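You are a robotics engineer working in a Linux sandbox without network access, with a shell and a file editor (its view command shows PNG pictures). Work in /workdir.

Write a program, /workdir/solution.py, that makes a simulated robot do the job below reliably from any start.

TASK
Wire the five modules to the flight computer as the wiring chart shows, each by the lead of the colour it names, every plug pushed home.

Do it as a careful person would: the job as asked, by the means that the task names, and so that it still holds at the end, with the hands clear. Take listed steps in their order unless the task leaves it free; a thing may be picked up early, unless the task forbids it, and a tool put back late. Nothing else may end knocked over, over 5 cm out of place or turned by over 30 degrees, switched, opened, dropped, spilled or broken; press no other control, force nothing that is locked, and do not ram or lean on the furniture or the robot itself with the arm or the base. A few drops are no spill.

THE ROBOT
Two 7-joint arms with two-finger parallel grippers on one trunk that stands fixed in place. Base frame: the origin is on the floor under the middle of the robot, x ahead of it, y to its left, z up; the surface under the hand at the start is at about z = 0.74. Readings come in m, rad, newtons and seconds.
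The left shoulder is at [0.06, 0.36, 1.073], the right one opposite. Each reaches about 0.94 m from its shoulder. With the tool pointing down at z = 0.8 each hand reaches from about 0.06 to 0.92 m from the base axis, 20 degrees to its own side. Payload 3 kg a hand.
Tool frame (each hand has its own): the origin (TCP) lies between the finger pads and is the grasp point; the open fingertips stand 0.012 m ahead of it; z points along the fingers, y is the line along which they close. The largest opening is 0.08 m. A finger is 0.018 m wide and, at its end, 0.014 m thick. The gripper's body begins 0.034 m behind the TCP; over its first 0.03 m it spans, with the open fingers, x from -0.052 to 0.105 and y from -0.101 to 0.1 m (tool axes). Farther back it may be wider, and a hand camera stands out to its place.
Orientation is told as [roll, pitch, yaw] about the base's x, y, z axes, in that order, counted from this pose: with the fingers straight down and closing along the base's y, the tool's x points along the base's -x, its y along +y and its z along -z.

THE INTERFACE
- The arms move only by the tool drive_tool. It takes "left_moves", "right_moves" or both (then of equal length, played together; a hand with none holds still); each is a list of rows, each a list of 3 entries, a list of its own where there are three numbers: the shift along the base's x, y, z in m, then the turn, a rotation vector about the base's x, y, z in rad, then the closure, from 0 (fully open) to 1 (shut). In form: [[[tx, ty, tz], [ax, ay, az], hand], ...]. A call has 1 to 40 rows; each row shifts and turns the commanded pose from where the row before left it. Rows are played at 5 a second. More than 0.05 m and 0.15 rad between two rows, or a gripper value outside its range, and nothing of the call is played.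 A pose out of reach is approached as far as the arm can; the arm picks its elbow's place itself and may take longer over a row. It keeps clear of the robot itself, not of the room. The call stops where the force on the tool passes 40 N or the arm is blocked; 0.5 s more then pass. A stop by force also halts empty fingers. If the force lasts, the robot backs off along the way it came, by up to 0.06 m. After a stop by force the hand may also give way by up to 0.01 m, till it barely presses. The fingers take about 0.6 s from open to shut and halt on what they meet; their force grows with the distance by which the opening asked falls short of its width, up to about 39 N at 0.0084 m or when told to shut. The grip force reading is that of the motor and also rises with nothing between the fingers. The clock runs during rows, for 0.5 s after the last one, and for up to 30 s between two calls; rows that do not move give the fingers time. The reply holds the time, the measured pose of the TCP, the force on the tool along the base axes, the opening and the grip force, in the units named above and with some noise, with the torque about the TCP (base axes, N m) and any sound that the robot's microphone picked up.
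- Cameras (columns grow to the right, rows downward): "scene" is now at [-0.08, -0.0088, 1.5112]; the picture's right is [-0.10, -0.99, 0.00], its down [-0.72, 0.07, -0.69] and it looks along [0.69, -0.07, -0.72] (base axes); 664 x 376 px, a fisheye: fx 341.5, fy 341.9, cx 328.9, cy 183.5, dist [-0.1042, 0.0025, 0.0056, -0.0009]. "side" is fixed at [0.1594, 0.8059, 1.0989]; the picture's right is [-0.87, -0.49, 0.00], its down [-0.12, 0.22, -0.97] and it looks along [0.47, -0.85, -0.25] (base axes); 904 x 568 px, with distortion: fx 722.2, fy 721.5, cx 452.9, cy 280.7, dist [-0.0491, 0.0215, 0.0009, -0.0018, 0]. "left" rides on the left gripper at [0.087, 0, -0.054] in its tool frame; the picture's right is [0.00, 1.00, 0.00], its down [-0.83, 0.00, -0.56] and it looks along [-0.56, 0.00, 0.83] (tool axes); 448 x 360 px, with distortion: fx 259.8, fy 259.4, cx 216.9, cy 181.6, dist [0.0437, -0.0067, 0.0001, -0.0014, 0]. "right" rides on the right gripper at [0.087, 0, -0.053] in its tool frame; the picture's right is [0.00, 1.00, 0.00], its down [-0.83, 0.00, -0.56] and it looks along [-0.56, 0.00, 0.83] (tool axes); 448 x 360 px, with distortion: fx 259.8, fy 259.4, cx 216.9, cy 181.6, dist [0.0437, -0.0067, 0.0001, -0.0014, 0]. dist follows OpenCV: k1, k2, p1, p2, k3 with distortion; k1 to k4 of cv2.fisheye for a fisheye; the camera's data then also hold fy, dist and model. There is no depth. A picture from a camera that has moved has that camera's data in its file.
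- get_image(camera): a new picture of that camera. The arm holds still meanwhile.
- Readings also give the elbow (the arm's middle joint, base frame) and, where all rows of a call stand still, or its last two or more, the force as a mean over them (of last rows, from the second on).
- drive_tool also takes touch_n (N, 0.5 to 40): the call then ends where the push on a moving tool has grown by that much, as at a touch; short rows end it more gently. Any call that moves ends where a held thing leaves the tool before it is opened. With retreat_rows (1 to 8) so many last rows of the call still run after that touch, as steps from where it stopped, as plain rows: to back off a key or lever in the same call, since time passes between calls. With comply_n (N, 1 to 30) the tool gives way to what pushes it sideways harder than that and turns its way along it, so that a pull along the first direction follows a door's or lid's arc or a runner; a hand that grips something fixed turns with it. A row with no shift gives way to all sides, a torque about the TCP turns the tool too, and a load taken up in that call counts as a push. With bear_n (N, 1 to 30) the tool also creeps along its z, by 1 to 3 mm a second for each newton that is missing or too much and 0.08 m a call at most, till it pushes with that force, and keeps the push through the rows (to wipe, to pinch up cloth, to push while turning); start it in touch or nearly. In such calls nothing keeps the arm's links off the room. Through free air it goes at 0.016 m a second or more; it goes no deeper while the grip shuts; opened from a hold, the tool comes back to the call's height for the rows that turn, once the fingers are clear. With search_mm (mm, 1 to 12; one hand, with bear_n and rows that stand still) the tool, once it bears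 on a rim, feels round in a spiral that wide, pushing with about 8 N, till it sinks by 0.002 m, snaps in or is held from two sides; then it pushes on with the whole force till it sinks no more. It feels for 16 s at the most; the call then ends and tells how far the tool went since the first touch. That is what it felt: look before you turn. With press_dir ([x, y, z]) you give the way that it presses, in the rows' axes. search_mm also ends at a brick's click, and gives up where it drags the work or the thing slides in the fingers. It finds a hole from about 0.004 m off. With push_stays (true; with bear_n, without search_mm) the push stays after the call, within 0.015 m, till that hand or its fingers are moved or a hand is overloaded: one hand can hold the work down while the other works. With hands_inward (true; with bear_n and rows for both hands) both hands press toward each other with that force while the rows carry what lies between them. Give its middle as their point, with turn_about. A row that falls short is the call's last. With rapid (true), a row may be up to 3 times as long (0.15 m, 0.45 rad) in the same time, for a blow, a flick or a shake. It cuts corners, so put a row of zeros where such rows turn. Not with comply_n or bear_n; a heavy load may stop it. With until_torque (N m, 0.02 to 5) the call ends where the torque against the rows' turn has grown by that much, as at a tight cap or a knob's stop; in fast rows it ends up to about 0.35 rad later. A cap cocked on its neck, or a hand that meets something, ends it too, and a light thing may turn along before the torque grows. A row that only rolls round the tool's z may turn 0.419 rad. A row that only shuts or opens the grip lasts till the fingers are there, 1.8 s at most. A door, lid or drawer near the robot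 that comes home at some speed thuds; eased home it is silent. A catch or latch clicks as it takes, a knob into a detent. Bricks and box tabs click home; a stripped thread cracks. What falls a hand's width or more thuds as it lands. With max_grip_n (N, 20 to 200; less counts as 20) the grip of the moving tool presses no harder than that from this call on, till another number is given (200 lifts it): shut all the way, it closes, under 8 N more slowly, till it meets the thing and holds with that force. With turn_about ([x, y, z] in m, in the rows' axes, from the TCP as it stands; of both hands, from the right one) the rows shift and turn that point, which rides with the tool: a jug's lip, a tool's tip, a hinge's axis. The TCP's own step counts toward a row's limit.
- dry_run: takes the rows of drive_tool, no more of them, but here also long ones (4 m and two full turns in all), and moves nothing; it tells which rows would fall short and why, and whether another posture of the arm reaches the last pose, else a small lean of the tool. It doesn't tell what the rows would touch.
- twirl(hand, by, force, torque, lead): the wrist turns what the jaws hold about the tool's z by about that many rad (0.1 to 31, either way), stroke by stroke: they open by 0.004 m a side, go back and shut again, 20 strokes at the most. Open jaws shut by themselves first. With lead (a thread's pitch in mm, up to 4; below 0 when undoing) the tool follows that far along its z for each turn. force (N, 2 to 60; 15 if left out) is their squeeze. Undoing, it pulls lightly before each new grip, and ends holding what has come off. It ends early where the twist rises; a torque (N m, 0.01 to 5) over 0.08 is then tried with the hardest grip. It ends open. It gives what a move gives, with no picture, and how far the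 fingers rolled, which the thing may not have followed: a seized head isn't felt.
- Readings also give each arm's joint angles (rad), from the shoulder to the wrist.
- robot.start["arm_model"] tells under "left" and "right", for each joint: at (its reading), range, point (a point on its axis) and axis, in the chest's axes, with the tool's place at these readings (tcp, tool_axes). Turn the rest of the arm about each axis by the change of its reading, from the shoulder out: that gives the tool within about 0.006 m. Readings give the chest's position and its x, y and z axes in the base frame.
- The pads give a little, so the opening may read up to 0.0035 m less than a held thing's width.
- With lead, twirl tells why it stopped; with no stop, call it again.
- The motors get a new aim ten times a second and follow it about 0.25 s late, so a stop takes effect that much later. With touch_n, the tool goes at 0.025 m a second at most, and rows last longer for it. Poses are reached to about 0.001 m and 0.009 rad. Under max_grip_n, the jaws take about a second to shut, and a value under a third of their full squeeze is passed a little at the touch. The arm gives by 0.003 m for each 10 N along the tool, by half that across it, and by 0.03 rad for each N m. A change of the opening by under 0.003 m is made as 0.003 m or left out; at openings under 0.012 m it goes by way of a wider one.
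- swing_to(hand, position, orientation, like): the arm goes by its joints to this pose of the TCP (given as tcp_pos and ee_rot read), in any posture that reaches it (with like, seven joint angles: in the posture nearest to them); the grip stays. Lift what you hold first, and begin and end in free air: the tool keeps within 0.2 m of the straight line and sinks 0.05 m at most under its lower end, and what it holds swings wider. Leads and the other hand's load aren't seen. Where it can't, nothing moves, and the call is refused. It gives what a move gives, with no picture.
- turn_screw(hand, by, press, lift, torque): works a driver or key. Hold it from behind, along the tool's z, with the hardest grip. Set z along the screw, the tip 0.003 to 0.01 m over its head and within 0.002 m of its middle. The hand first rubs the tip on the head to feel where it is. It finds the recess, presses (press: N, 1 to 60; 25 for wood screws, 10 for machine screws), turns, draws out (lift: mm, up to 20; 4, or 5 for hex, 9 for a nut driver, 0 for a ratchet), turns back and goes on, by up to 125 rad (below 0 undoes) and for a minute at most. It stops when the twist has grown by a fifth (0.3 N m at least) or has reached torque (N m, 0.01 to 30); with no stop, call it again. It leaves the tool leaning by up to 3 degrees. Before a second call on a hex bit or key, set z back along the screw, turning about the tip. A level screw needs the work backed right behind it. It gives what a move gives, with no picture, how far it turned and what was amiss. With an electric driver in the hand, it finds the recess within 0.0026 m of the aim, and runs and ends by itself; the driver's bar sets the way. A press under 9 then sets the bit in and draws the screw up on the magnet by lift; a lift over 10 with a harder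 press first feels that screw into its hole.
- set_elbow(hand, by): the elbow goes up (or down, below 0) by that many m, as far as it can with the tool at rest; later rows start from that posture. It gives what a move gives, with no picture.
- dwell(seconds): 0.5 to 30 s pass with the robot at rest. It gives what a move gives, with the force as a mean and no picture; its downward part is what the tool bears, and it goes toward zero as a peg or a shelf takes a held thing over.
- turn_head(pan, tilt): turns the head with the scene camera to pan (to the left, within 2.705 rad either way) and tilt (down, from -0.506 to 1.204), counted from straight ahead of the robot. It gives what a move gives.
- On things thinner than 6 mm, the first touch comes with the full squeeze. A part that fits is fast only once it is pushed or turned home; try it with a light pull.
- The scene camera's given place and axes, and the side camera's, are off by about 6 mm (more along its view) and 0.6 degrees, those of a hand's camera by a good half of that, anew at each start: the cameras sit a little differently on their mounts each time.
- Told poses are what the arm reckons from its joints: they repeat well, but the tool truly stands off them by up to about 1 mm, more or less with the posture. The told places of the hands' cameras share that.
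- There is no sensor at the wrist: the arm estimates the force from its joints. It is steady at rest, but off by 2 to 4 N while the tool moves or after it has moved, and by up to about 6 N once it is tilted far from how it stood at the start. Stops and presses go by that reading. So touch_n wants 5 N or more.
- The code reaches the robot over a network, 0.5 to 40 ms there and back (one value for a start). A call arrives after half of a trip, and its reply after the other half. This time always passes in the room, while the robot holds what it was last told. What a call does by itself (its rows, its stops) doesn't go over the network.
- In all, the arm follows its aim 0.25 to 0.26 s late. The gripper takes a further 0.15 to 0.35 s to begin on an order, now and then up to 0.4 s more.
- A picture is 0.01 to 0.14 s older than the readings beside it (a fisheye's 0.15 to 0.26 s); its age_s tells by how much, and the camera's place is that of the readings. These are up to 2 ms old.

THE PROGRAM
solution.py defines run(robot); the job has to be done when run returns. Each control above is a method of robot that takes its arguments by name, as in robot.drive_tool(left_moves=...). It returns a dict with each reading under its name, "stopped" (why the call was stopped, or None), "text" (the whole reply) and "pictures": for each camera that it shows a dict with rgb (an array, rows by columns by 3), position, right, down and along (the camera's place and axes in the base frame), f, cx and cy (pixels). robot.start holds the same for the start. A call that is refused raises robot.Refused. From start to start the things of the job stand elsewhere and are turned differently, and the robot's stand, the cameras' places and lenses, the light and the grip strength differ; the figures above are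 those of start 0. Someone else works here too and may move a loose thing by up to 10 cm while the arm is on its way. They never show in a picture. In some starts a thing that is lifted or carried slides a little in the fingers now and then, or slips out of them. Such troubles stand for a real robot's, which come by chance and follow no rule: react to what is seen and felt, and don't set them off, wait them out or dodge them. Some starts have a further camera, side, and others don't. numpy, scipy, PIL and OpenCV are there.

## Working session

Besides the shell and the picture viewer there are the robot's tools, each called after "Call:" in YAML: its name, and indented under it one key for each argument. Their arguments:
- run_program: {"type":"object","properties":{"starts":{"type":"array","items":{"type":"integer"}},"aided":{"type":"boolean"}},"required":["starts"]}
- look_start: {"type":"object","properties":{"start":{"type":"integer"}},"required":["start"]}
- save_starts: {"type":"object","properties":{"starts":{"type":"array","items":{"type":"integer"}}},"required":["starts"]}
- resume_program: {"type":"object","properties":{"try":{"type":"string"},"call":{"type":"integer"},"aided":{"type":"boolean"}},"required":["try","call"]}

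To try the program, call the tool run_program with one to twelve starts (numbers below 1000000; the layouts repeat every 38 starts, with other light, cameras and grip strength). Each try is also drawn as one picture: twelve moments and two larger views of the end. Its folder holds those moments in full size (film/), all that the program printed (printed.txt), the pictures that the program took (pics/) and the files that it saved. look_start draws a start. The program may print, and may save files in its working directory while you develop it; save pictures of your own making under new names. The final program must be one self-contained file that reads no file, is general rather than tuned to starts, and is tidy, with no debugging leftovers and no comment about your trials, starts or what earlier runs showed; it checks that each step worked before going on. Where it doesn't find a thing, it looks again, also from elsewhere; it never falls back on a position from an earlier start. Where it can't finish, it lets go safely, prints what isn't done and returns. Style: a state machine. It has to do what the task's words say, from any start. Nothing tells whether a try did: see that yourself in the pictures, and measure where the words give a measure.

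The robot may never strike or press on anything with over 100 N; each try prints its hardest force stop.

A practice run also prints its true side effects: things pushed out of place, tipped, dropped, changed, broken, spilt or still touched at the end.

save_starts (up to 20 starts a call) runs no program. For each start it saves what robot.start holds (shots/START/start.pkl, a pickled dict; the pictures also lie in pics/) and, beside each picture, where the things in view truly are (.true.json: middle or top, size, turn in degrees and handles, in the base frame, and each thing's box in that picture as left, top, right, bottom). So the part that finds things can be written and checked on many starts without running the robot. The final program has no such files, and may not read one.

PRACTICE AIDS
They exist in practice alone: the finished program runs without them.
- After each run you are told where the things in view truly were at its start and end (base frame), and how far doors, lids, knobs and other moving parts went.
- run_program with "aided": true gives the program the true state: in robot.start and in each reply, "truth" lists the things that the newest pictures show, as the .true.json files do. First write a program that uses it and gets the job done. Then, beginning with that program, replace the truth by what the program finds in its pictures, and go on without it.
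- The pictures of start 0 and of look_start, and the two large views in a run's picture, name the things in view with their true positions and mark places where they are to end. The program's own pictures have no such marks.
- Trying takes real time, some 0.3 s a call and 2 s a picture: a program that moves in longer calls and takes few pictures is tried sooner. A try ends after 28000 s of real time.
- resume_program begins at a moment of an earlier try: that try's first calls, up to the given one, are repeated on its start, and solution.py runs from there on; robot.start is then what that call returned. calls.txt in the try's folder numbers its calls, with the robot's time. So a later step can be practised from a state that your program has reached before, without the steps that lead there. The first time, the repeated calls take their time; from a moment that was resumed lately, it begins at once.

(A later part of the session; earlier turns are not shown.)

View /tmp/a.png

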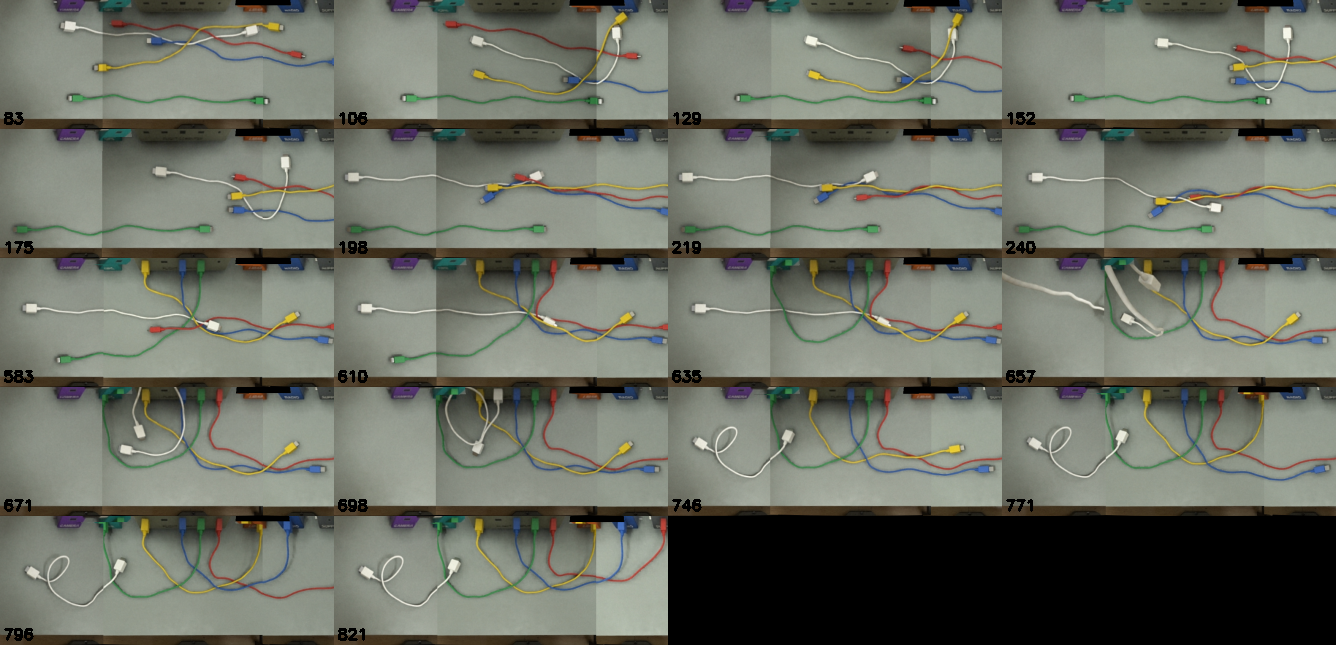

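```bash
cd /workdir && cat build.sh && wc -l src/*.py && cat src/a_base.py src/b_survey.py
```

```text
#!/bin/bash
cd /workdir; if [ "$1" = final ]; then cat src/*.py > solution.py; else cat src/*.py dev_tail.py > solution.py; fi; python3 -m py_compile solution.py && wc -l solution.py
  237 src/a_base.py
  191 src/b_survey.py
  311 src/c_plugs.py
   83 src/d_grip.py
  571 src/e_job.py
 1393 total
"""Wires five modules to the flight computer as the wiring chart shows.

The robot finds the sockets, reads the chart and the labels, and then works through a state
machine: look, choose a plug, free it if need be, pick it up, push it home, check.
All lengths are in metres, in the base frame; orientations are (roll, pitch, yaw).
"""
import functools
import itertools
from dataclasses import dataclass, field

import cv2
import numpy as np
from scipy.optimize import least_squares
from scipy.spatial.transform import Rotation

# ---------------------------------------------------------------- the work and the hand

TABLE = 0.74
SOCKET_HEIGHT = TABLE + 0.0335
UNIT_TOP = TABLE + 0.052
PORT_PITCH = 0.044
PORT_COUNT = 5
SOCKET_SHAPES = ((0.013, 0.0055), (0.015, 0.0058), (0.0125, 0.009), (0.006, 0.006))
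MODULE_COUNT = 5
BODY_LENGTH = 0.028
LEAD_LENGTH = 0.49  # between the middles of its plugs

FULL_OPENING = 0.08
FINGER_REACH = 0.0123
FINGER_WIDTH = 0.018
FINGER_THICKNESS = 0.014
HIGH_GRIP = 0.0115
DEEP_GRIP = 0.0085
CARRY_HEIGHT = TABLE + 0.075
CRUISE_HEIGHT = TABLE + 0.125


@dataclass(frozen=True)
class Kind:
    """A lead: hue (degrees) and depth of its colour, its plugs' body and nose."""
    hue: float
    chroma: float
    width: float
    height: float
    nose: tuple


LEADS = {
    "white": Kind(0, 0.0, 0.021, 0.013, (0.009, 0.014, 0.005)),
    "green": Kind(169, 0.45, 0.017, 0.012, (0.009, 0.012, 0.0045)),
    "yellow": Kind(83, 0.95, 0.017, 0.012, (0.009, 0.012, 0.0045)),
    "blue": Kind(-112, 0.6, 0.016, 0.015, (0.012, 0.0117, 0.008)),
    "red": Kind(33, 0.75, 0.013, 0.013, (0.010, 0.0055, 0.0055)),
}


class Trouble(Exception):
    """A step did not work."""


def vec(*numbers):
    return np.array(numbers, float)


def wrap(angle):
    return (angle + np.pi) % (2 * np.pi) - np.pi


def turn(angles):
    """Rotation matrix of (roll, pitch, yaw)."""
    return Rotation.from_euler("xyz", angles).as_matrix()


def grid(corner, across, down, columns, rows):
    """Points of a plane, as an array of rows by columns by 3."""
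    return (np.asarray(corner) + np.arange(columns)[None, :, None] * np.asarray(across)
            + np.arange(rows)[:, None, None] * np.asarray(down))


def tint(logs, kind):
    """How much of a lead's colour there is in log-RGB values; about 1 on the lead itself."""
    red_green = logs @ np.float32([1, -1, 0]) / 2 ** 0.5
    yellow_blue = logs @ np.float32([1, 1, -2]) / 6 ** 0.5
    cos, sin = np.cos(np.radians(kind.hue)), np.sin(np.radians(kind.hue))
    along, aside = red_green * cos + yellow_blue * sin, yellow_blue * cos - red_green * sin
    return np.clip((along - 1.2 * abs(aside)) / kind.chroma, 0, 1).astype(np.float32)


# ---------------------------------------------------------------- cameras and arms

class Picture:
    """A hand camera's picture; `mount` corrects its told place (shift and turn, camera axes)."""

    def __init__(self, data, mount):
        self.rgb = data["rgb"]
        self.logs = np.log(self.rgb.astype(np.float32) + 12)
        self.told_place = np.array(data["position"], float)
        left, _, right = np.linalg.svd([data["right"], data["down"], data["along"]])
        self.told_axes = left @ right
        self.focus = vec(data["f"], data["fy"])
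        self.middle = vec(data["cx"], data["cy"])
        self.distortion = np.array(data["dist"], float)
        self.correct(mount)
        height, width = self.rgb.shape[:2]
        self.clear = np.ones((height, width), np.float32)
        self.clear[int(0.7 * height):, :int(self.middle[0] - 0.2 * width)] = 0
        self.clear[int(0.7 * height):, int(self.middle[0] + 0.2 * width):] = 0

    def correct(self, mount):
        self.place = self.told_place + mount[:3] @ self.told_axes
        self.axes = Rotation.from_rotvec(mount[3:]).as_matrix().T @ self.told_axes

    def project(self, points):
        local = (points - self.place) @ self.axes.T
        depth = np.maximum(local[..., 2], 1e-3)
        x, y = local[..., 0] / depth, local[..., 1] / depth
        k1, k2, p1, p2, k3 = self.distortion
        r2 = np.minimum(x * x + y * y, 3.0)
        gain = 1 + r2 * (k1 + r2 * (k2 + r2 * k3))
        u = x * gain + 2 * p1 * x * y + p2 * (r2 + 2 * x * x)
        v = y * gain + p1 * (r2 + 2 * y * y) + 2 * p2 * x * y
        return np.stack([u, v], -1) * self.focus + self.middle

    def sample(self, points, layer):
        """A layer made from the picture, as it falls on a grid of points."""
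        pixels = self.project(points).astype(np.float32)
        return cv2.remap(layer, pixels[..., 0], pixels[..., 1], cv2.INTER_LINEAR)

    def log_grey(self, points):
        pixels = self.project(points).astype(np.float32)
        grey = self.rgb.astype(np.float32).mean(2)
        grey = cv2.remap(grey, pixels[..., 0], pixels[..., 1], cv2.INTER_CUBIC,
                         borderMode=cv2.BORDER_REPLICATE)
        return np.log(np.maximum(grey, 0) + 12)

    def shows(self, points, margin=8):
        """Whether points lie in the picture, clear of its rim and of the open fingers."""
        pixels = self.project(points)
        u, v = pixels[..., 0], pixels[..., 1]
        height, width = self.rgb.shape[:2]
        lowest = np.where(abs(u - self.middle[0]) < 0.2 * width - margin, height, 0.7 * height)
        return (u > margin) & (u < width - margin) & (v > margin) & (v < lowest - margin)


class Hand:
    """One arm. Moves start from the measured pose, so errors do not add up."""

    def __init__(self, robot, side):
        self.robot, self.side = robot, side
        self.sign = 1 if side == "left" else -1
        self.mount = np.zeros(6)
        self.closure = 0.0
        self.heard = []
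        self.read(robot.start)
        self.first_joints = self.joints

    def read(self, reply):
        self.position = np.array(reply[self.side + "_tcp_pos"], float)
        self.angles = np.array(reply[self.side + "_ee_rot"], float)
        self.joints = list(reply[self.side + "_joint angles"])
        self.opening = reply[self.side + "_opening"]
        self.heard += [line for line in reply["text"].splitlines() if line.startswith("heard")]

    def rows(self, poses, step):
        """Rows that lead through poses (position, angles); None keeps the one before."""
        rows, position, angles = [], self.position, self.angles
        for goal, goal_angles in poses:
            goal = position if goal is None else np.asarray(goal, float)
            goal_angles = angles if goal_angles is None else np.asarray(goal_angles, float)
            count = int(max(1, np.ceil(np.linalg.norm(goal - position) / step),
                            np.ceil(np.linalg.norm(goal_angles - angles) / 0.13)))
            turns = Rotation.from_euler("xyz", np.linspace(angles, goal_angles, count + 1))
            for spin in (turns[1:] * turns[:-1].inv()).as_rotvec():
                rows.append([((goal - position) / count).tolist(), spin.tolist(), self.closure])
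            position, angles = goal, goal_angles
        return rows

    def play(self, rows, **options):
        """Plays rows; tells whether they ran to their end."""
        for first in range(0, len(rows), 40):
            moves = {self.side + "_moves": rows[first:first + 40]}
            reply = self.robot.drive_tool(**moves, **options)
            self.read(reply)
            if reply["stopped"]:
                return False
        return True

    def follow(self, poses, opening=None, step=0.045, settle=0, **options):
        if opening is not None:
            self.closure = 1 - opening / FULL_OPENING
        still = [[[0, 0, 0], [0, 0, 0], self.closure]] * settle
        return self.play(self.rows(poses, step) + still, **options)

    def move(self, position=None, angles=None, **options):
        return self.follow([(position, angles)], **options)

    def shift(self, x, y, z, **options):
        return self.move(self.position + vec(x, y, z), **options)

    def grip(self, opening):
        self.closure = 1 - opening / FULL_OPENING
        self.play([[[0, 0, 0], [0, 0, 0], self.closure]] * 3)

    def travel(self, position, angles, opening=FULL_OPENING, slack=0.004):
        """Goes to a pose by way of a height that clears the units."""
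        if self.position[2] < CRUISE_HEIGHT - 0.03:
            self.move(np.r_[self.position[:2], CRUISE_HEIGHT])
        over = np.r_[position[:2], max(position[2], CRUISE_HEIGHT)]
        poses = [(over, angles)] + [(position, None)] * int(position[2] < over[2])
        if not self.follow(poses, opening, settle=3):
            raise Trouble(f"the {self.side} hand was stopped on its way")
        if np.linalg.norm(self.position - position) > slack:
            raise Trouble(f"the {self.side} hand falls short of its goal")

    def unwind(self):
        """Wide turns of the hand wind the arm up; this gives it its first posture back."""
        if abs(self.joints[0] - self.first_joints[0]) > 0.4:
            self.read(self.robot.swing_to(hand=self.side, position=self.position.tolist(),
                                          orientation=self.angles.tolist(), like=self.first_joints))

    def bearing(self, position):
        """The direction from the shoulder to a place."""
        return np.arctan2(position[1] - 0.36 * self.sign, position[0] - 0.06)

    def reaches(self, position, angles=(0, 0, 0)):
        wrist = position + turn(angles) @ vec(0, 0, 0.21)
        twist = self.sign * (angles[2] - self.bearing(position))
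        return (np.linalg.norm(wrist - vec(0.06, 0.36 * self.sign, 1.073)) < 0.808
                and -3.4 < twist < 2.45 and abs(angles[2]) < 3.05)

    def look(self):
        data = self.robot.get_image(camera=self.side)["pictures"][self.side]
        return Picture(data, self.mount)

    def look_from(self, position, angles):
        self.travel(position, angles, slack=0.06)
        return self.look()


# ---------------------------------------------------------------- finding the sockets

def port_places(middle, yaw):
    """The computer's ports, from left to right."""
    offsets = (PORT_COUNT // 2 - np.arange(PORT_COUNT)) * PORT_PITCH
    return middle + offsets[:, None] * vec(-np.sin(yaw), np.cos(yaw), 0)


def find_port_row(picture):
    """Rough place of the computer's middle port: five dark spots in a row, at the ports' pitch."""
    step, columns, rows = 0.001, 800, 41
    pitch = round(PORT_PITCH / step)
    best = (0.0, None)
    for x in np.arange(picture.place[0] + 0.15, picture.place[0] + 0.52, 0.004):
        points = grid((x, picture.place[1] + 0.4, SOCKET_HEIGHT + 0.02),
                      (0, -step, 0), (0, 0, -step), columns, rows)
        grey = cv2.blur(picture.log_grey(points), (5, 3))
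        around = np.min([np.roll(grey, shift, (0, 1))
                         for shift in ((0, 13), (0, -13), (0, 22), (0, -22), (9, 0), (-9, 0))], 0)
        dark = np.maximum(around - grey, 0) * picture.shows(points)
        dark = cv2.dilate(dark.astype(np.float32), np.ones((3, 3)))[10:-10]
        spots = np.array([np.roll(dark, pitch * k, 1) for k in range(-2, 3)])
        score = np.prod(spots, 0) ** 0.2
        row, column = np.unravel_index(score.argmax(), score.shape)
        if score[row, column] > best[0]:
            best = (score[row, column], points[row + 10, column])
    if best[0] < 0.1:
        raise Trouble("the computer's ports are not in view")
    spots = [find_sockets(picture, place, 0.008, 0.006) for place in port_places(best[1], 0.0)]
    if not all(spots):
        raise Trouble("the computer's ports are not clear to see")
    spots = np.array([found[0][1] for found in spots])
    seen_pitch = -np.polyfit(np.arange(PORT_COUNT), spots[:, 1], 1)[0]
    return picture.place + (spots.mean(0) - picture.place) * PORT_PITCH / seen_pitch


def find_sockets(picture, middle, reach, rise):
    """(score, place) of dark openings on the upright plane through `middle`, the best first."""
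    step, rim = 0.0003, 32
    columns, rows = 2 * (round(reach / step) + rim) + 1, 2 * (round(rise / step) + rim) + 1
    across, down = vec(0, -step, 0), vec(0, 0, -step)
    points = grid(middle - across * (columns // 2) - down * (rows // 2), across, down, columns, rows)
    slope_down, slope_across = np.gradient(cv2.GaussianBlur(picture.log_grey(points), (0, 0), 1.2))
    scores = []
    for width, height in SOCKET_SHAPES:
        a, b = round(width / 2 / step), round(height / 2 / step)
        upright = cv2.blur(slope_across, (1, int(1.4 * b) | 1))
        level = cv2.blur(slope_down, (int(1.4 * a) | 1, 1))
        sides = [np.roll(upright, -a, 1), -np.roll(upright, a, 1),
                 np.roll(level, -b, 0), -np.roll(level, b, 0)]
        scores.append(np.prod(np.maximum(sides, 0), 0) ** 0.25)
    score = np.max(scores, 0)
    inner = np.zeros_like(score)
    inner[rim:-rim, rim:-rim] = score[rim:-rim, rim:-rim]
    peaks = (score == cv2.dilate(inner, np.ones((61, 61)))) & (inner > 0.012)
    found = []
    for row, column in zip(*np.nonzero(peaks)):
        near = score[row - 5:row + 6, column - 5:column + 6]
        weight = np.maximum(near - 0.7 * score[row, column], 0)
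        place = np.tensordot(weight, points[row - 5:row + 6, column - 5:column + 6], 2) / weight.sum()
        if picture.shows(place, 14):
            found.append((score[row, column], place))
    return sorted(found, key=lambda item: -item[0])


def calibrate(hand, pictures, middle):
    """Fits the camera's mount and the row of ports to views from many sides; gives (middle, yaw)."""
    state = np.r_[hand.mount, middle, 0.0]
    for window in (0.012, 0.004):
        sightings = []
        for picture in pictures:
            picture.correct(state[:6])
            for index, place in enumerate(port_places(state[6:9], state[9])):
                found = find_sockets(picture, place, window, window)
                if found and found[0][0] > 0.025:
                    sightings.append((picture, index, picture.project(found[0][1])))
        if len(sightings) < 2 * len(pictures):
            raise Trouble("too few ports seen to calibrate the camera")

        def misfit(state):
            ports = port_places(state[6:9], state[9])
            for picture in pictures:
                picture.correct(state[:6])
            errors = [picture.project(ports[index]) - pixel for picture, index, pixel in sightings]
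            return np.r_[np.ravel(errors) / 0.3, state[:6] / 0.008, (state[8] - SOCKET_HEIGHT) / 0.001]

        state = least_squares(misfit, state, x_scale=0.001, loss="soft_l1").x
    if np.median(abs(misfit(state))) > 2:
        raise Trouble("the views of the ports disagree")
    hand.mount = state[:6]
    return state[6:9], state[9]


# ---------------------------------------------------------------- reading the labels and the chart

def read_label(picture, socket):
    """The word on a unit's top above a socket, as ink cut close."""
    step = 0.00045
    corner = vec(socket[0] + 0.0185, socket[1] + 0.0225, UNIT_TOP)
    ink = picture.log_grey(grid(corner, (0, -step, 0), (-step, 0, 0), 101, 36))
    ink -= np.median(ink)
    ink = np.maximum(ink * np.sign(np.sum(ink ** 3)), 0)
    strong = ink > 0.5 * np.percentile(ink, 98)
    rows = np.nonzero(strong.sum(1) > 0.3 * strong.sum(1).max())[0]
    columns = np.nonzero(strong.sum(0) > 1)[0]
    if len(rows) < 4 or len(columns) < 10:
        raise Trouble("a label cannot be read")
    return np.pad(ink[rows[0]:rows[-1] + 1, columns[0]:columns[-1] + 1], 4)


def find_chart_rows(picture, middle):
    """(colour, ink of the left box, ink of the right box) for the rows of the chart.

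    The white line hardly shows on the paper, so each row that could hold it is given.
    """
    step, up = 0.001, vec(np.sin(0.35), 0, np.cos(0.35))
    corner = vec(middle[0] + 0.106, middle[1] + 0.37, TABLE) + 0.36 * up
    points = grid(corner, (0, -step, 0), -step * up, 740, 360)
    logs = picture.sample(points, picture.logs)
    lines = {}
    for colour, kind in LEADS.items():
        if kind.chroma:
            layer = cv2.blur(tint(logs, kind), (3, 5))
            layer = np.maximum(layer - np.maximum(np.roll(layer, 12, 0), np.roll(layer, -12, 0)), 0)
            long = cv2.blur(layer, (141, 1))
            row, column = np.unravel_index(long.argmax(), long.shape)
            if long[row, column] < 0.15:
                raise Trouble(f"the chart's {colour} line is not in view")
            drawn = layer[max(row - 5, 0):row + 6].max(0) > 0.4 * long[row, column]
            gaps = np.nonzero(np.r_[True, ~drawn[1:-1], True])[0]
            lines[colour] = (row, gaps[gaps <= column].max(), gaps[gaps >= column].min())
    left, right = np.median([line[1:] for line in lines.values()], 0)
    heights = np.sort([line[0] for line in lines.values()])
    pitch = np.diff(heights).min()
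    if not 0.15 < pitch / max(right - left, 1) < 0.35:
        raise Trouble("the chart's lines are not clear to see")
    gap = np.diff(heights).argmax()
    if heights[gap + 1] - heights[gap] > 1.5 * pitch:
        white = [heights[gap:gap + 2].mean()]
    else:
        white = [heights[0] - pitch, heights[-1] + pitch]
    ink = -picture.log_grey(points)

    def box(row, column):
        size = (round(2.9 * pitch), round(0.95 * pitch))
        return cv2.resize(cv2.getRectSubPix(ink, size, (column, row - 0.19 * pitch)), (122, 40))

    rows = [(colour, line[0]) for colour, line in lines.items()] + [("white", row) for row in white]
    return [(colour, box(row, left - 1.35 * pitch), box(row, right + 1.35 * pitch))
            for colour, row in rows]


def likeness(label, box):
    """How well a label's word matches the word in a box of the chart, at the best size."""
    best = 0.0
    for width in range(56, 118, 3):
        for stretch in (0.9, 1.0, 1.12):
            height = round(stretch * width * label.shape[0] / label.shape[1])
            if 16 <= height <= box.shape[0]:
                word = cv2.resize(label, (width, height), interpolation=cv2.INTER_AREA)
                best = max(best, cv2.matchTemplate(box, word, cv2.TM_CCOEFF_NORMED).max())
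    return best


def match_rows(rows, module_labels, port_labels):
    """For each colour, the number of the module and of the port that its row names."""
    wiring = {}
    for side, labels in ((1, module_labels), (2, port_labels)):
        table = np.array([[likeness(label, row[side]) for row in rows] for label in labels])
        orders = np.array(list(itertools.permutations(range(len(rows)), len(labels))))
        scores = table[np.arange(len(labels)), orders]
        second, first = np.argsort(scores.sum(1))[-2:]
        if scores[first].min() < 0.5 or scores[first].sum() - scores[second].sum() < 0.03:
            raise Trouble("the labels do not match the chart clearly")
        for number, row in enumerate(orders[first]):
            wiring.setdefault(rows[row][0], []).append(number)
    if any(len(wiring.get(colour, ())) != 2 for colour in LEADS):
        raise Trouble("the chart does not name a module and a port for each lead")
    return wiring


def read_chart(readings, middle, module_labels):
    """The wiring, from the first of the (chart's picture, ports' labels) that can be read."""
    for picture, port_labels in readings:
        try:
            return match_rows(find_chart_rows(picture, middle), module_labels, port_labels)
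        except Trouble as trouble:
            print(f"reading the chart: {trouble}")
    raise Trouble("the chart cannot be read")
```

```bash
cd /workdir && cat src/c_plugs.py src/d_grip.py
```

```text
# ---------------------------------------------------------------- finding the plugs

@dataclass
class Unit:
    """The computer or a module: the middle of its face, its width and its depth."""
    face: np.ndarray
    width: float
    depth: float

    def corners(self, low, high, ahead=0.0, beside=0.0):
        x, y, half = self.face[0], self.face[1], self.width / 2 + beside
        return np.array(list(itertools.product((x - ahead, x + self.depth), (y - half, y + half),
                                               (low, high))))

    def height(self, points, margin):
        """How high the unit, with whatever stands on it, may be at points."""
        steps = [(0, self.width / 2, UNIT_TOP), (0.025, self.width / 2, UNIT_TOP + 0.008)]
        if self.width < 0.1:
            steps += [(0.01, self.width / 2 + 0.013, TABLE + 0.015), (0.021, 0.025, UNIT_TOP + 0.013),
                      (0.028, 0.018, UNIT_TOP + 0.021), (0.052, 0.025, UNIT_TOP + 0.05)]
        behind, aside = points[:, 0] - self.face[0], abs(points[:, 1] - self.face[1])
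        return np.max([top * ((behind > start - margin) & (behind < self.depth + margin)
                              & (aside < half + margin)) for start, half, top in steps], 0)


@dataclass
class Plug:
    """A plug as seen: the middle of its body; its x axis points along the nose."""
    colour: str
    centre: np.ndarray
    angles: np.ndarray
    score: float = 0.0

    @property
    def kind(self):
        return LEADS[self.colour]

    @property
    def heading(self):
        return self.angles[2]

    @property
    def on_side(self):
        return abs(self.angles[0]) > np.pi / 4

    @property
    def askew(self):
        """Whether it stands on an edge, neither flat nor on its side."""
        return abs(np.sin(2 * self.angles[0])) > 0.4

    @property
    def section(self):
        """The body's width and height as it lies."""
        roll = self.angles[0] if self.askew else self.on_side * np.pi / 2
        return abs(turn((roll, 0, 0)))[1:, 1:] @ (self.kind.width, self.kind.height)

    def point(self, along, across=0.0):
        return self.centre + turn((0, *self.angles[1:])) @ vec(along, across, 0)

    def top(self):
        """Points all over the top of its strain relief, body and nose, with a margin."""
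        (width, height), nose = self.section, self.kind.nose
        parts = ((-0.025, -0.015, 0.007, 0.007), (-0.015, 0.015, width, height),
                 (0.015, 0.015 + nose[0], nose[1], nose[2]))
        points = [(along, across, tall / 2) for first, last, wide, tall in parts
                  for along in np.arange(first, last, 0.001)
                  for across in np.arange(-wide / 2 - 0.002, wide / 2 + 0.0025, 0.001)]
        return self.centre + np.array(points) @ turn((0, *self.angles[1:])).T


class Sight:
    """A picture sorted into the leads' colours; the units and the fingers are left out."""

    def __init__(self, picture, units):
        self.picture = picture
        self.grey = picture.logs.mean(2)
        chroma = picture.logs - self.grey[..., None]
        chroma -= np.median(chroma[::4, ::4], (0, 1))
        clear = picture.clear * self.outside(units, TABLE + 0.016)
        self.layers = {}
        for colour, kind in LEADS.items():
            if kind.chroma:
                layer = tint(chroma, kind)
                alike = [unit for unit in units if np.mean(picture.sample(
                    grid(unit.face - vec(0, 0.02, 0.012), (0, 0.004, 0), (0, 0, 0), 11, 1), layer)) > 0.2]
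                self.layers[colour] = layer * clear * self.outside(alike, TABLE)
        plain = np.clip(2 - np.linalg.norm(cv2.blur(chroma, (3, 3)), axis=2) / 0.14, 0, 1)
        self.pale = self.grey - self.ground(plain * picture.clear * self.outside(units, TABLE))
        self.layers["white"] = np.clip(self.pale / 0.3, 0, 1) * plain * clear

    def outside(self, units, low):
        mask = np.ones_like(self.grey)
        for unit in units:
            for corners in (unit.corners(low, UNIT_TOP, 0.001, 0.002),
                            unit.corners(low, UNIT_TOP + 0.02, -0.012, 0.012)):
                if np.all((corners - self.picture.place) @ self.picture.axes[2] > 0.02):
                    hull = cv2.convexHull(np.int32(self.picture.project(corners)))
                    cv2.fillConvexPoly(mask, hull, 0)
        return mask

    def ground(self, weight):
        """The bare table's brightness, which changes slowly over the picture."""
        def smooth(layer):
            small = cv2.resize(layer, None, fx=0.25, fy=0.25, interpolation=cv2.INTER_AREA)
            return cv2.resize(cv2.GaussianBlur(small, (0, 0), 5), layer.shape[::-1])

        trust = weight + 1e-4
        for _ in range(3):
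            level = smooth(self.grey * trust) / smooth(trust)
            trust = weight * np.exp(-((self.grey - level) / 0.15) ** 2) + 1e-4
        return level

    def sample(self, points, colour):
        return self.picture.sample(points, self.layers[colour])


def plug_stencil(kind, heading, step):
    """Weights that give about 1 on a plug with that heading and less than 0.5 on a cable."""
    x, y = np.mgrid[-25:26, -25:26] * step
    along = x * np.cos(heading) + y * np.sin(heading)
    aside = abs(y * np.cos(heading) - x * np.sin(heading))
    ahead = 0.016 if kind.chroma else 0.025
    body = abs(along) < BODY_LENGTH / 2 - 0.001
    parts = ((0.8, body & (aside < kind.width / 2) & (aside > 0.002)),
             (0.2, (along < -0.015) & (along > -0.03) & (aside < 0.003)),
             (-0.6, body & (aside > kind.width / 2 + 0.005) & (aside < kind.width / 2 + 0.009)),
             (-0.2, (along > ahead) & (along < ahead + 0.01) & (aside < 0.006)),
             (-0.2, (along < -0.018) & (along > -0.026) & (aside > 0.006) & (aside < 0.011)))
    return sum(weight * part / part.sum() for weight, part in parts).astype(np.float32)


class TableMap:
    """The leads on the table, from pictures taken high above it."""
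    STEP = 0.0015

    def __init__(self, sights, units):
        corner = np.r_[units[0].face[:2] - (0.33, 0.7), TABLE + 0.009]
        self.points = grid(corner, (0, self.STEP, 0), (self.STEP, 0, 0), 860, 268)
        weights = [sight.picture.sample(self.points, sight.picture.clear)
                   / np.linalg.norm(self.points - sight.picture.place, axis=2) ** 12 for sight in sights]
        total = np.sum(weights, 0) + 1e-6
        self.layers = {colour: np.float32(sum(sight.sample(self.points, colour) * weight
                                              for sight, weight in zip(sights, weights)) / total)
                       for colour in LEADS}
        brown = np.uint8(255 * np.minimum(self.layers["red"] + self.layers["yellow"], 1))
        self.floor = cv2.dilate(np.uint8(cv2.medianBlur(brown, 41) > 30), np.ones((9, 9))) > 0
        self.floor[:10] = True
        top = cv2.medianBlur(np.where(total < 1, 255, brown).astype(np.uint8), 41) < 30
        self.rim = cv2.distanceTransform(np.uint8(top & ~self.floor), cv2.DIST_L2, 3) * self.STEP

    def plugs(self, colour, count=4):
        """The places that look most like a plug of a colour, the best first."""
        headings = np.arange(-np.pi, np.pi, np.pi / 12)
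        scores = np.array([cv2.filter2D(self.layers[colour], -1,
                                        plug_stencil(LEADS[colour], heading, self.STEP))
                           for heading in headings])
        best, found = scores.max(0) * ~self.floor, []
        for _ in range(count):
            row, column = np.unravel_index(best.argmax(), best.shape)
            centre = self.points[row, column] - vec(0, 0, 0.002)
            angles = vec(0, 0, headings[scores[:, row, column].argmax()])
            found.append(Plug(colour, centre, angles, float(best[row, column])))
            best[np.linalg.norm(self.points - centre, axis=2) < 0.028] = 0
        return found

    def at(self, points, layer):
        cells = np.rint((points - self.points[0, 0])[:, :2] / self.STEP).astype(int)
        return layer[tuple(np.clip(cells, 0, np.array(layer.shape) - 1).T)]

    def room(self, colour, points):
        """How far points lie from the table's edge and from the leads of other colours."""
        taken = (np.max([self.layers[other] for other in LEADS if other != colour], 0) > 0.45) | self.floor
        return self.at(points, cv2.distanceTransform(np.uint8(~taken), cv2.DIST_L2, 3) * self.STEP)


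BOX_CORNERS = np.array(list(itertools.product((-0.5, 0.5), repeat=3)))
BOX_EDGES = np.array([pair for pair in itertools.combinations(range(8), 2)
                      if np.sum(BOX_CORNERS[pair[0]] != BOX_CORNERS[pair[1]]) == 1])
EDGE_FACES = np.sign(BOX_CORNERS[BOX_EDGES].sum(1))


def box_edges(picture, slopes, centres, axes, size):
    """For many poses of a box: per edge, the picture's slope inward and if it is on the outline."""
    corners = picture.project(centres[:, None] + np.einsum("nij,kj->nki", axes, BOX_CORNERS * size))
    eye = np.einsum("nij,ni->nj", axes, picture.place - centres)
    outline = np.sum(eye[:, None] * EDGE_FACES > size / 2, 2) == 1
    first, last = corners[:, BOX_EDGES[:, 0]], corners[:, BOX_EDGES[:, 1]]
    normal = (last - first)[..., ::-1] * (1, -1)
    normal *= np.sign(np.sum(normal * (corners.mean(1, keepdims=True) - first), 2, keepdims=True))
    along = np.linspace(0.1, 0.9, 7)[:, None]
    pixels = np.float32(first[:, :, None] + along * (last - first)[:, :, None]).reshape(len(axes), -1, 2)
    slope = cv2.remap(slopes, pixels, None, cv2.INTER_LINEAR).reshape(len(axes), 12, 7, 2)
    length = np.linalg.norm(normal, axis=2)
    inward = np.einsum("nekd,ned->nek", slope, normal / np.maximum(length, 1e-6)[..., None])
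    return inward, outline, length


def slopes_of(layer, blur):
    """The picture's gradient, scaled so that a sharp step of 1 gives about 1."""
    smooth = cv2.GaussianBlur(np.float32(layer), (0, 0), blur)
    return np.dstack(np.gradient(smooth)[::-1]) * np.float32(2.5 * np.hypot(blur, 1))


def outline_scorer(sights, colour, on_side, blur):
    """A function that tells for many poses how well a plug's outline fits the pictures (0 to 1)."""
    kind = LEADS[colour]
    order = [0, 2, 1] if on_side else [0, 1, 2]
    body, nose = vec(BODY_LENGTH, kind.width, kind.height)[order] - 0.0005, np.array(kind.nose)[order]
    views = [(sight.picture, slopes_of(sight.grey, blur),
              slopes_of(sight.layers[colour] if kind.chroma else sight.pale / 0.35, blur))
             for sight in sights]
    on_top = EDGE_FACES[:, 2] > 0

    def score(centres, axes):
        total = 0.0
        for picture, grey_slopes, own_slopes in views:
            inward, outline, length = box_edges(picture, own_slopes, centres, axes, body)
            weight = length * (outline if kind.chroma else np.maximum(0.5 * outline, on_top))
            total += np.sum(np.tanh(1.2 * inward).mean(2) * weight, 1) / weight.sum(1)
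            nose_centres = centres + axes[:, :, 0] * (BODY_LENGTH + nose[0]) / 2
            inward, outline, length = box_edges(picture, grey_slopes, nose_centres, axes, nose)
            weight = length * outline * (EDGE_FACES[:, 0] >= 0)
            total += 0.25 * np.sum(abs(np.tanh(4 * inward).mean(2)) * weight, 1) / weight.sum(1)
        return total / len(views)

    return score


def search(scorers, start, spread):
    """Cross-entropy search, with one scorer after the other; gives (best, its score)."""
    random = np.random.default_rng(0)
    mean, covariance = np.array(start, float), np.diag(np.square(spread))
    for scorer in scorers:
        for _ in range(5):
            trials = random.multivariate_normal(mean, covariance, 300, method="cholesky")
            best = trials[np.argsort(scorer(trials))[-40:]]
            covariance = 0.7 * np.cov((best - mean).T, bias=True) + 0.3 * covariance \
                + 0.5 * np.outer(best.mean(0) - mean, best.mean(0) - mean)
            mean = best.mean(0)
    return mean, float(scorers[-1](mean[None])[0])


def fit_plug(sights, guess, doubts=0):
    """A plug's pose from close views. The more doubts that it lies flat, the likelier its side."""
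    kind, fits = guess.kind, []
    for on_side in (False, True)[:1 + (kind.width > kind.height)]:
        size = vec(BODY_LENGTH, kind.width, kind.height)[[0, 2, 1] if on_side else [0, 1, 2]]

        def resting(outline, size=size):
            def score(poses):
                axes = turn(poses[:, 3:])
                gap = poses[:, 2] - abs(axes[:, 2]) @ size / 2 - TABLE
                lift = poses[:, 2] - size[2] / 2 - TABLE
                return outline(poses[:, :3], axes) - 20 * np.maximum(-gap - 0.0007, 0) - 3 * abs(lift)
            return score

        scorers = [resting(outline_scorer(sights, guess.colour, on_side, blur)) for blur in (2.5, 1.4, 0.7)]
        start = np.r_[guess.centre[:2], TABLE + size[2] / 2 + 0.001, 0, 0, guess.heading]
        pose, score = search(scorers, start, (0.003, 0.003, 0.003, 0.12, 0.1, 0.15))
        pose[3] = wrap(2 * pose[3] + on_side * np.pi) / 2
        fits.append(Plug(guess.colour, pose[:3], vec(pose[3], pose[4], wrap(pose[5])), score))
    bonus = 0.05 * min(doubts - 1, 2) if kind.width - kind.height < 0.002 else 0.04 * min(doubts, 2) - 0.02
    return max(fits, key=lambda plug: plug.score + bonus * plug.on_side)


def colour_at(sight, centre, axes):
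    """The lead's colour that shows most on the top of a plug's body, or None."""
    points = grid(centre + axes @ vec(-0.012, -0.004, 0.006), 0.002 * axes[:, 1], 0.002 * axes[:, 0], 5, 8)
    shares = {colour: sight.sample(points, colour).mean() for colour in LEADS}
    colour = max(shares, key=lambda name: shares[name] * (1 if LEADS[name].chroma else 0.5))
    return colour if shares[colour] > 0.25 else None


def fit_seated_plug(sight, colour, socket):
    """The plug in a socket, and how far its body stands off the socket."""
    def placed(poses):
        axes = turn(poses[:, 3:] * (0, 0, 1))
        return socket + poses[:, :3] * (0, 1, 1) - axes[:, :, 0] * (BODY_LENGTH / 2 + poses[:, :1]), axes

    def seated(outline):
        return lambda poses: outline(*placed(poses)) - abs(poses[:, 1:]) @ (20, 20, 0.1)

    scorers = [seated(outline_scorer([sight], colour, False, blur)) for blur in (2.5, 1.4, 0.8)]
    pose, score = search(scorers, (0.002, 0, 0, 0), (0.003, 0.001, 0.0005, 0.2))
    return Plug(colour, placed(pose[None])[0][0], vec(0, 0, pose[3]), score), pose[0]


def find_clutter(sights, plug):
    """Points along the middles of the cables that lie round a plug."""
    step, heights = 0.001, TABLE + np.arange(0.001, 0.04, 0.001)
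    axes = turn((0, 0, plug.heading))
    plane = grid(plug.centre * (1, 1, 0) - axes @ vec(0.04, 0.04, 0),
                 step * axes[:, 1], step * axes[:, 0], 81, 81)
    space = plane + heights[:, None, None, None] * vec(0, 0, 1)
    pixels = [np.float32(sight.picture.project(space)).reshape(-1, 81, 2) for sight in sights]
    clutter = []
    for colour in LEADS:
        seen = np.array([cv2.remap(cv2.GaussianBlur(np.float32(sight.layers[colour]), (0, 0), 1.6),
                                   where, None, cv2.INTER_LINEAR) for sight, where in zip(sights, pixels)])
        agreed = np.prod(seen, 0).reshape(space.shape[:3]) ** (1 / len(sights))
        best = agreed.max(0)
        peak = np.maximum(agreed - 0.93 * best, 0) + 1e-9
        points = plane + (np.tensordot(heights, peak, 1) / peak.sum(0))[..., None] * vec(0, 0, 1)
        points = points[(best > 0.42) & (best > 0.88 * cv2.dilate(best, np.ones((5, 5))))]
        along, aside, _ = ((points - plug.centre) @ axes).T
        own = (abs(aside) < plug.section[0] / 2 + 0.004) & (colour == plug.colour)
        nose = (along > 0.012) & (along < 0.03) & (abs(aside) < 0.009) & (colour == "white")
        clutter.append(points[~own & ~nose])
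    return np.vstack(clutter)


# ---------------------------------------------------------------- planning a grip

MIDDLE_GRIPS = (-0.0015, -0.005, 0.002)
END_GRIPS = (0.01, 0.016, 0.02, -0.012, -0.02)


@dataclass
class Grip:
    """A pose of the hand round a plug. Only a square grip is fit to push the plug home."""
    position: np.ndarray
    angles: np.ndarray
    opening: float
    offset: np.ndarray  # the plug's middle, in the hand's axes
    along: float = 0.0  # how far ahead of its middle the plug is held
    tilt: float = 0.0  # the hand's pitch against the plug
    depth: float = HIGH_GRIP
    square: bool = True
    snag: float = 0.0
    cost: float = 0.0


@functools.lru_cache(maxsize=None)
def hand_outline(opening):
    """Points on the underside of the hand, from the TCP: x ahead, y to the left, z up."""
    body = itertools.product((-0.027, 0, 0.027), np.linspace(-0.101, 0.101, 41), (0.034,))
    box = itertools.product((0.04, 0.055), (-0.03, 0, 0.03), (0.042,))
    camera = itertools.product((-0.113, -0.094, -0.075), (-0.03, 0, 0.03), (0.046,))
    fingers = [(x, side * (opening / 2 + FINGER_THICKNESS + 0.28 * (z + FINGER_REACH)), z)
               for x in (-FINGER_WIDTH / 2, FINGER_WIDTH / 2) for side in (-1, 1)
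               for z in np.linspace(-FINGER_REACH, 0.034, 6)]
    return np.array([*body, *box, *camera, *fingers])


def keeps_clear(units, position, angles, opening, margin=0.002):
    """Whether the hand stays off the table and the units."""
    points = position + hand_outline(opening) @ turn(angles).T
    near = [unit for unit in units if np.linalg.norm(unit.face - position) < 0.15 + unit.width / 2]
    return points[:, 2].min() > TABLE + 0.001 and all(
        np.all(points[:, 2] > unit.height(points, margin) + margin) for unit in near)


def snag(clutter, position, angles, opening):
    """How much of the clutter the fingers would press on or pinch, roughly in mm of cable."""
    x, y, z = ((clutter - position) @ turn(angles)).T
    inside = (np.clip((FINGER_WIDTH / 2 + 0.003 - abs(x)) / 0.002, 0, 1)
              * np.clip((opening / 2 + FINGER_THICKNESS + 0.002 - abs(y)) / 0.006, 0, 1))
    return np.sum(inside * np.clip((z + FINGER_REACH + 0.0005) / 0.004, 0, 1)) / 2


def possible_grips(plug, units, hand, alongs=MIDDLE_GRIPS + END_GRIPS):
    """The grips on a plug that the hand reaches without touching the table or a unit."""
    width, height = plug.section
    pitch = plug.angles[1] if abs(plug.angles[1]) > 0.07 else 0.0
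    for along, lean, tilt, depth, gap in itertools.product(
            alongs, (0, 0.09, -0.09, 0.17, -0.17), (0, 0.3, -0.3), (DEEP_GRIP, HIGH_GRIP), (0.005, 0.003)):
        if depth == DEEP_GRIP and (lean or tilt):
            continue
        centre = plug.centre.copy()
        lying = TABLE + height / 2 + abs(np.sin(lean)) * width / 2 + abs(np.sin(pitch)) * BODY_LENGTH / 2
        centre[2] = lying if centre[2] < lying + 0.0015 else centre[2]
        spot = centre + turn((0, pitch, plug.heading)) @ vec(along, 0, 0)
        for backward in (False, True):
            angles = vec(lean, tilt + (-pitch if backward else pitch), wrap(plug.heading + np.pi * backward))
            position = spot + turn(angles) @ vec(0, 0, depth)
            if hand.reaches(position, angles) and keeps_clear(units, position, angles, width + 2 * gap):
                square = along in MIDDLE_GRIPS and not (lean or tilt or backward or plug.on_side)
                cost = (2.5 * (not square) + 12 * abs(lean) + 5 * abs(tilt) + 2 * backward + 0.5 * (gap < 0.004)
                        + 150 * abs(along - MIDDLE_GRIPS[0]) + 0.7 * (depth == HIGH_GRIP))
                yield Grip(position, angles, width + 2 * gap, (centre - position) @ turn(angles),
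                           along, tilt, depth, square, cost=cost)


def plan_grip(plug, units, hand, clutter, failed):
    """The best grip on a plug among clutter, away from the places where one has failed, or None."""
    alongs = [along for along in MIDDLE_GRIPS + END_GRIPS
              if all(abs(along - other) > 0.007 for other in failed)]
    grips = list(possible_grips(plug, units, hand, alongs))
    for grip in grips:
        doubt = vec(0, 0, HIGH_GRIP - grip.depth)
        grip.snag = snag(clutter, grip.position - doubt, grip.angles, grip.opening)
    return min(grips, key=lambda grip: grip.cost + 1.5 * grip.snag, default=None)
```

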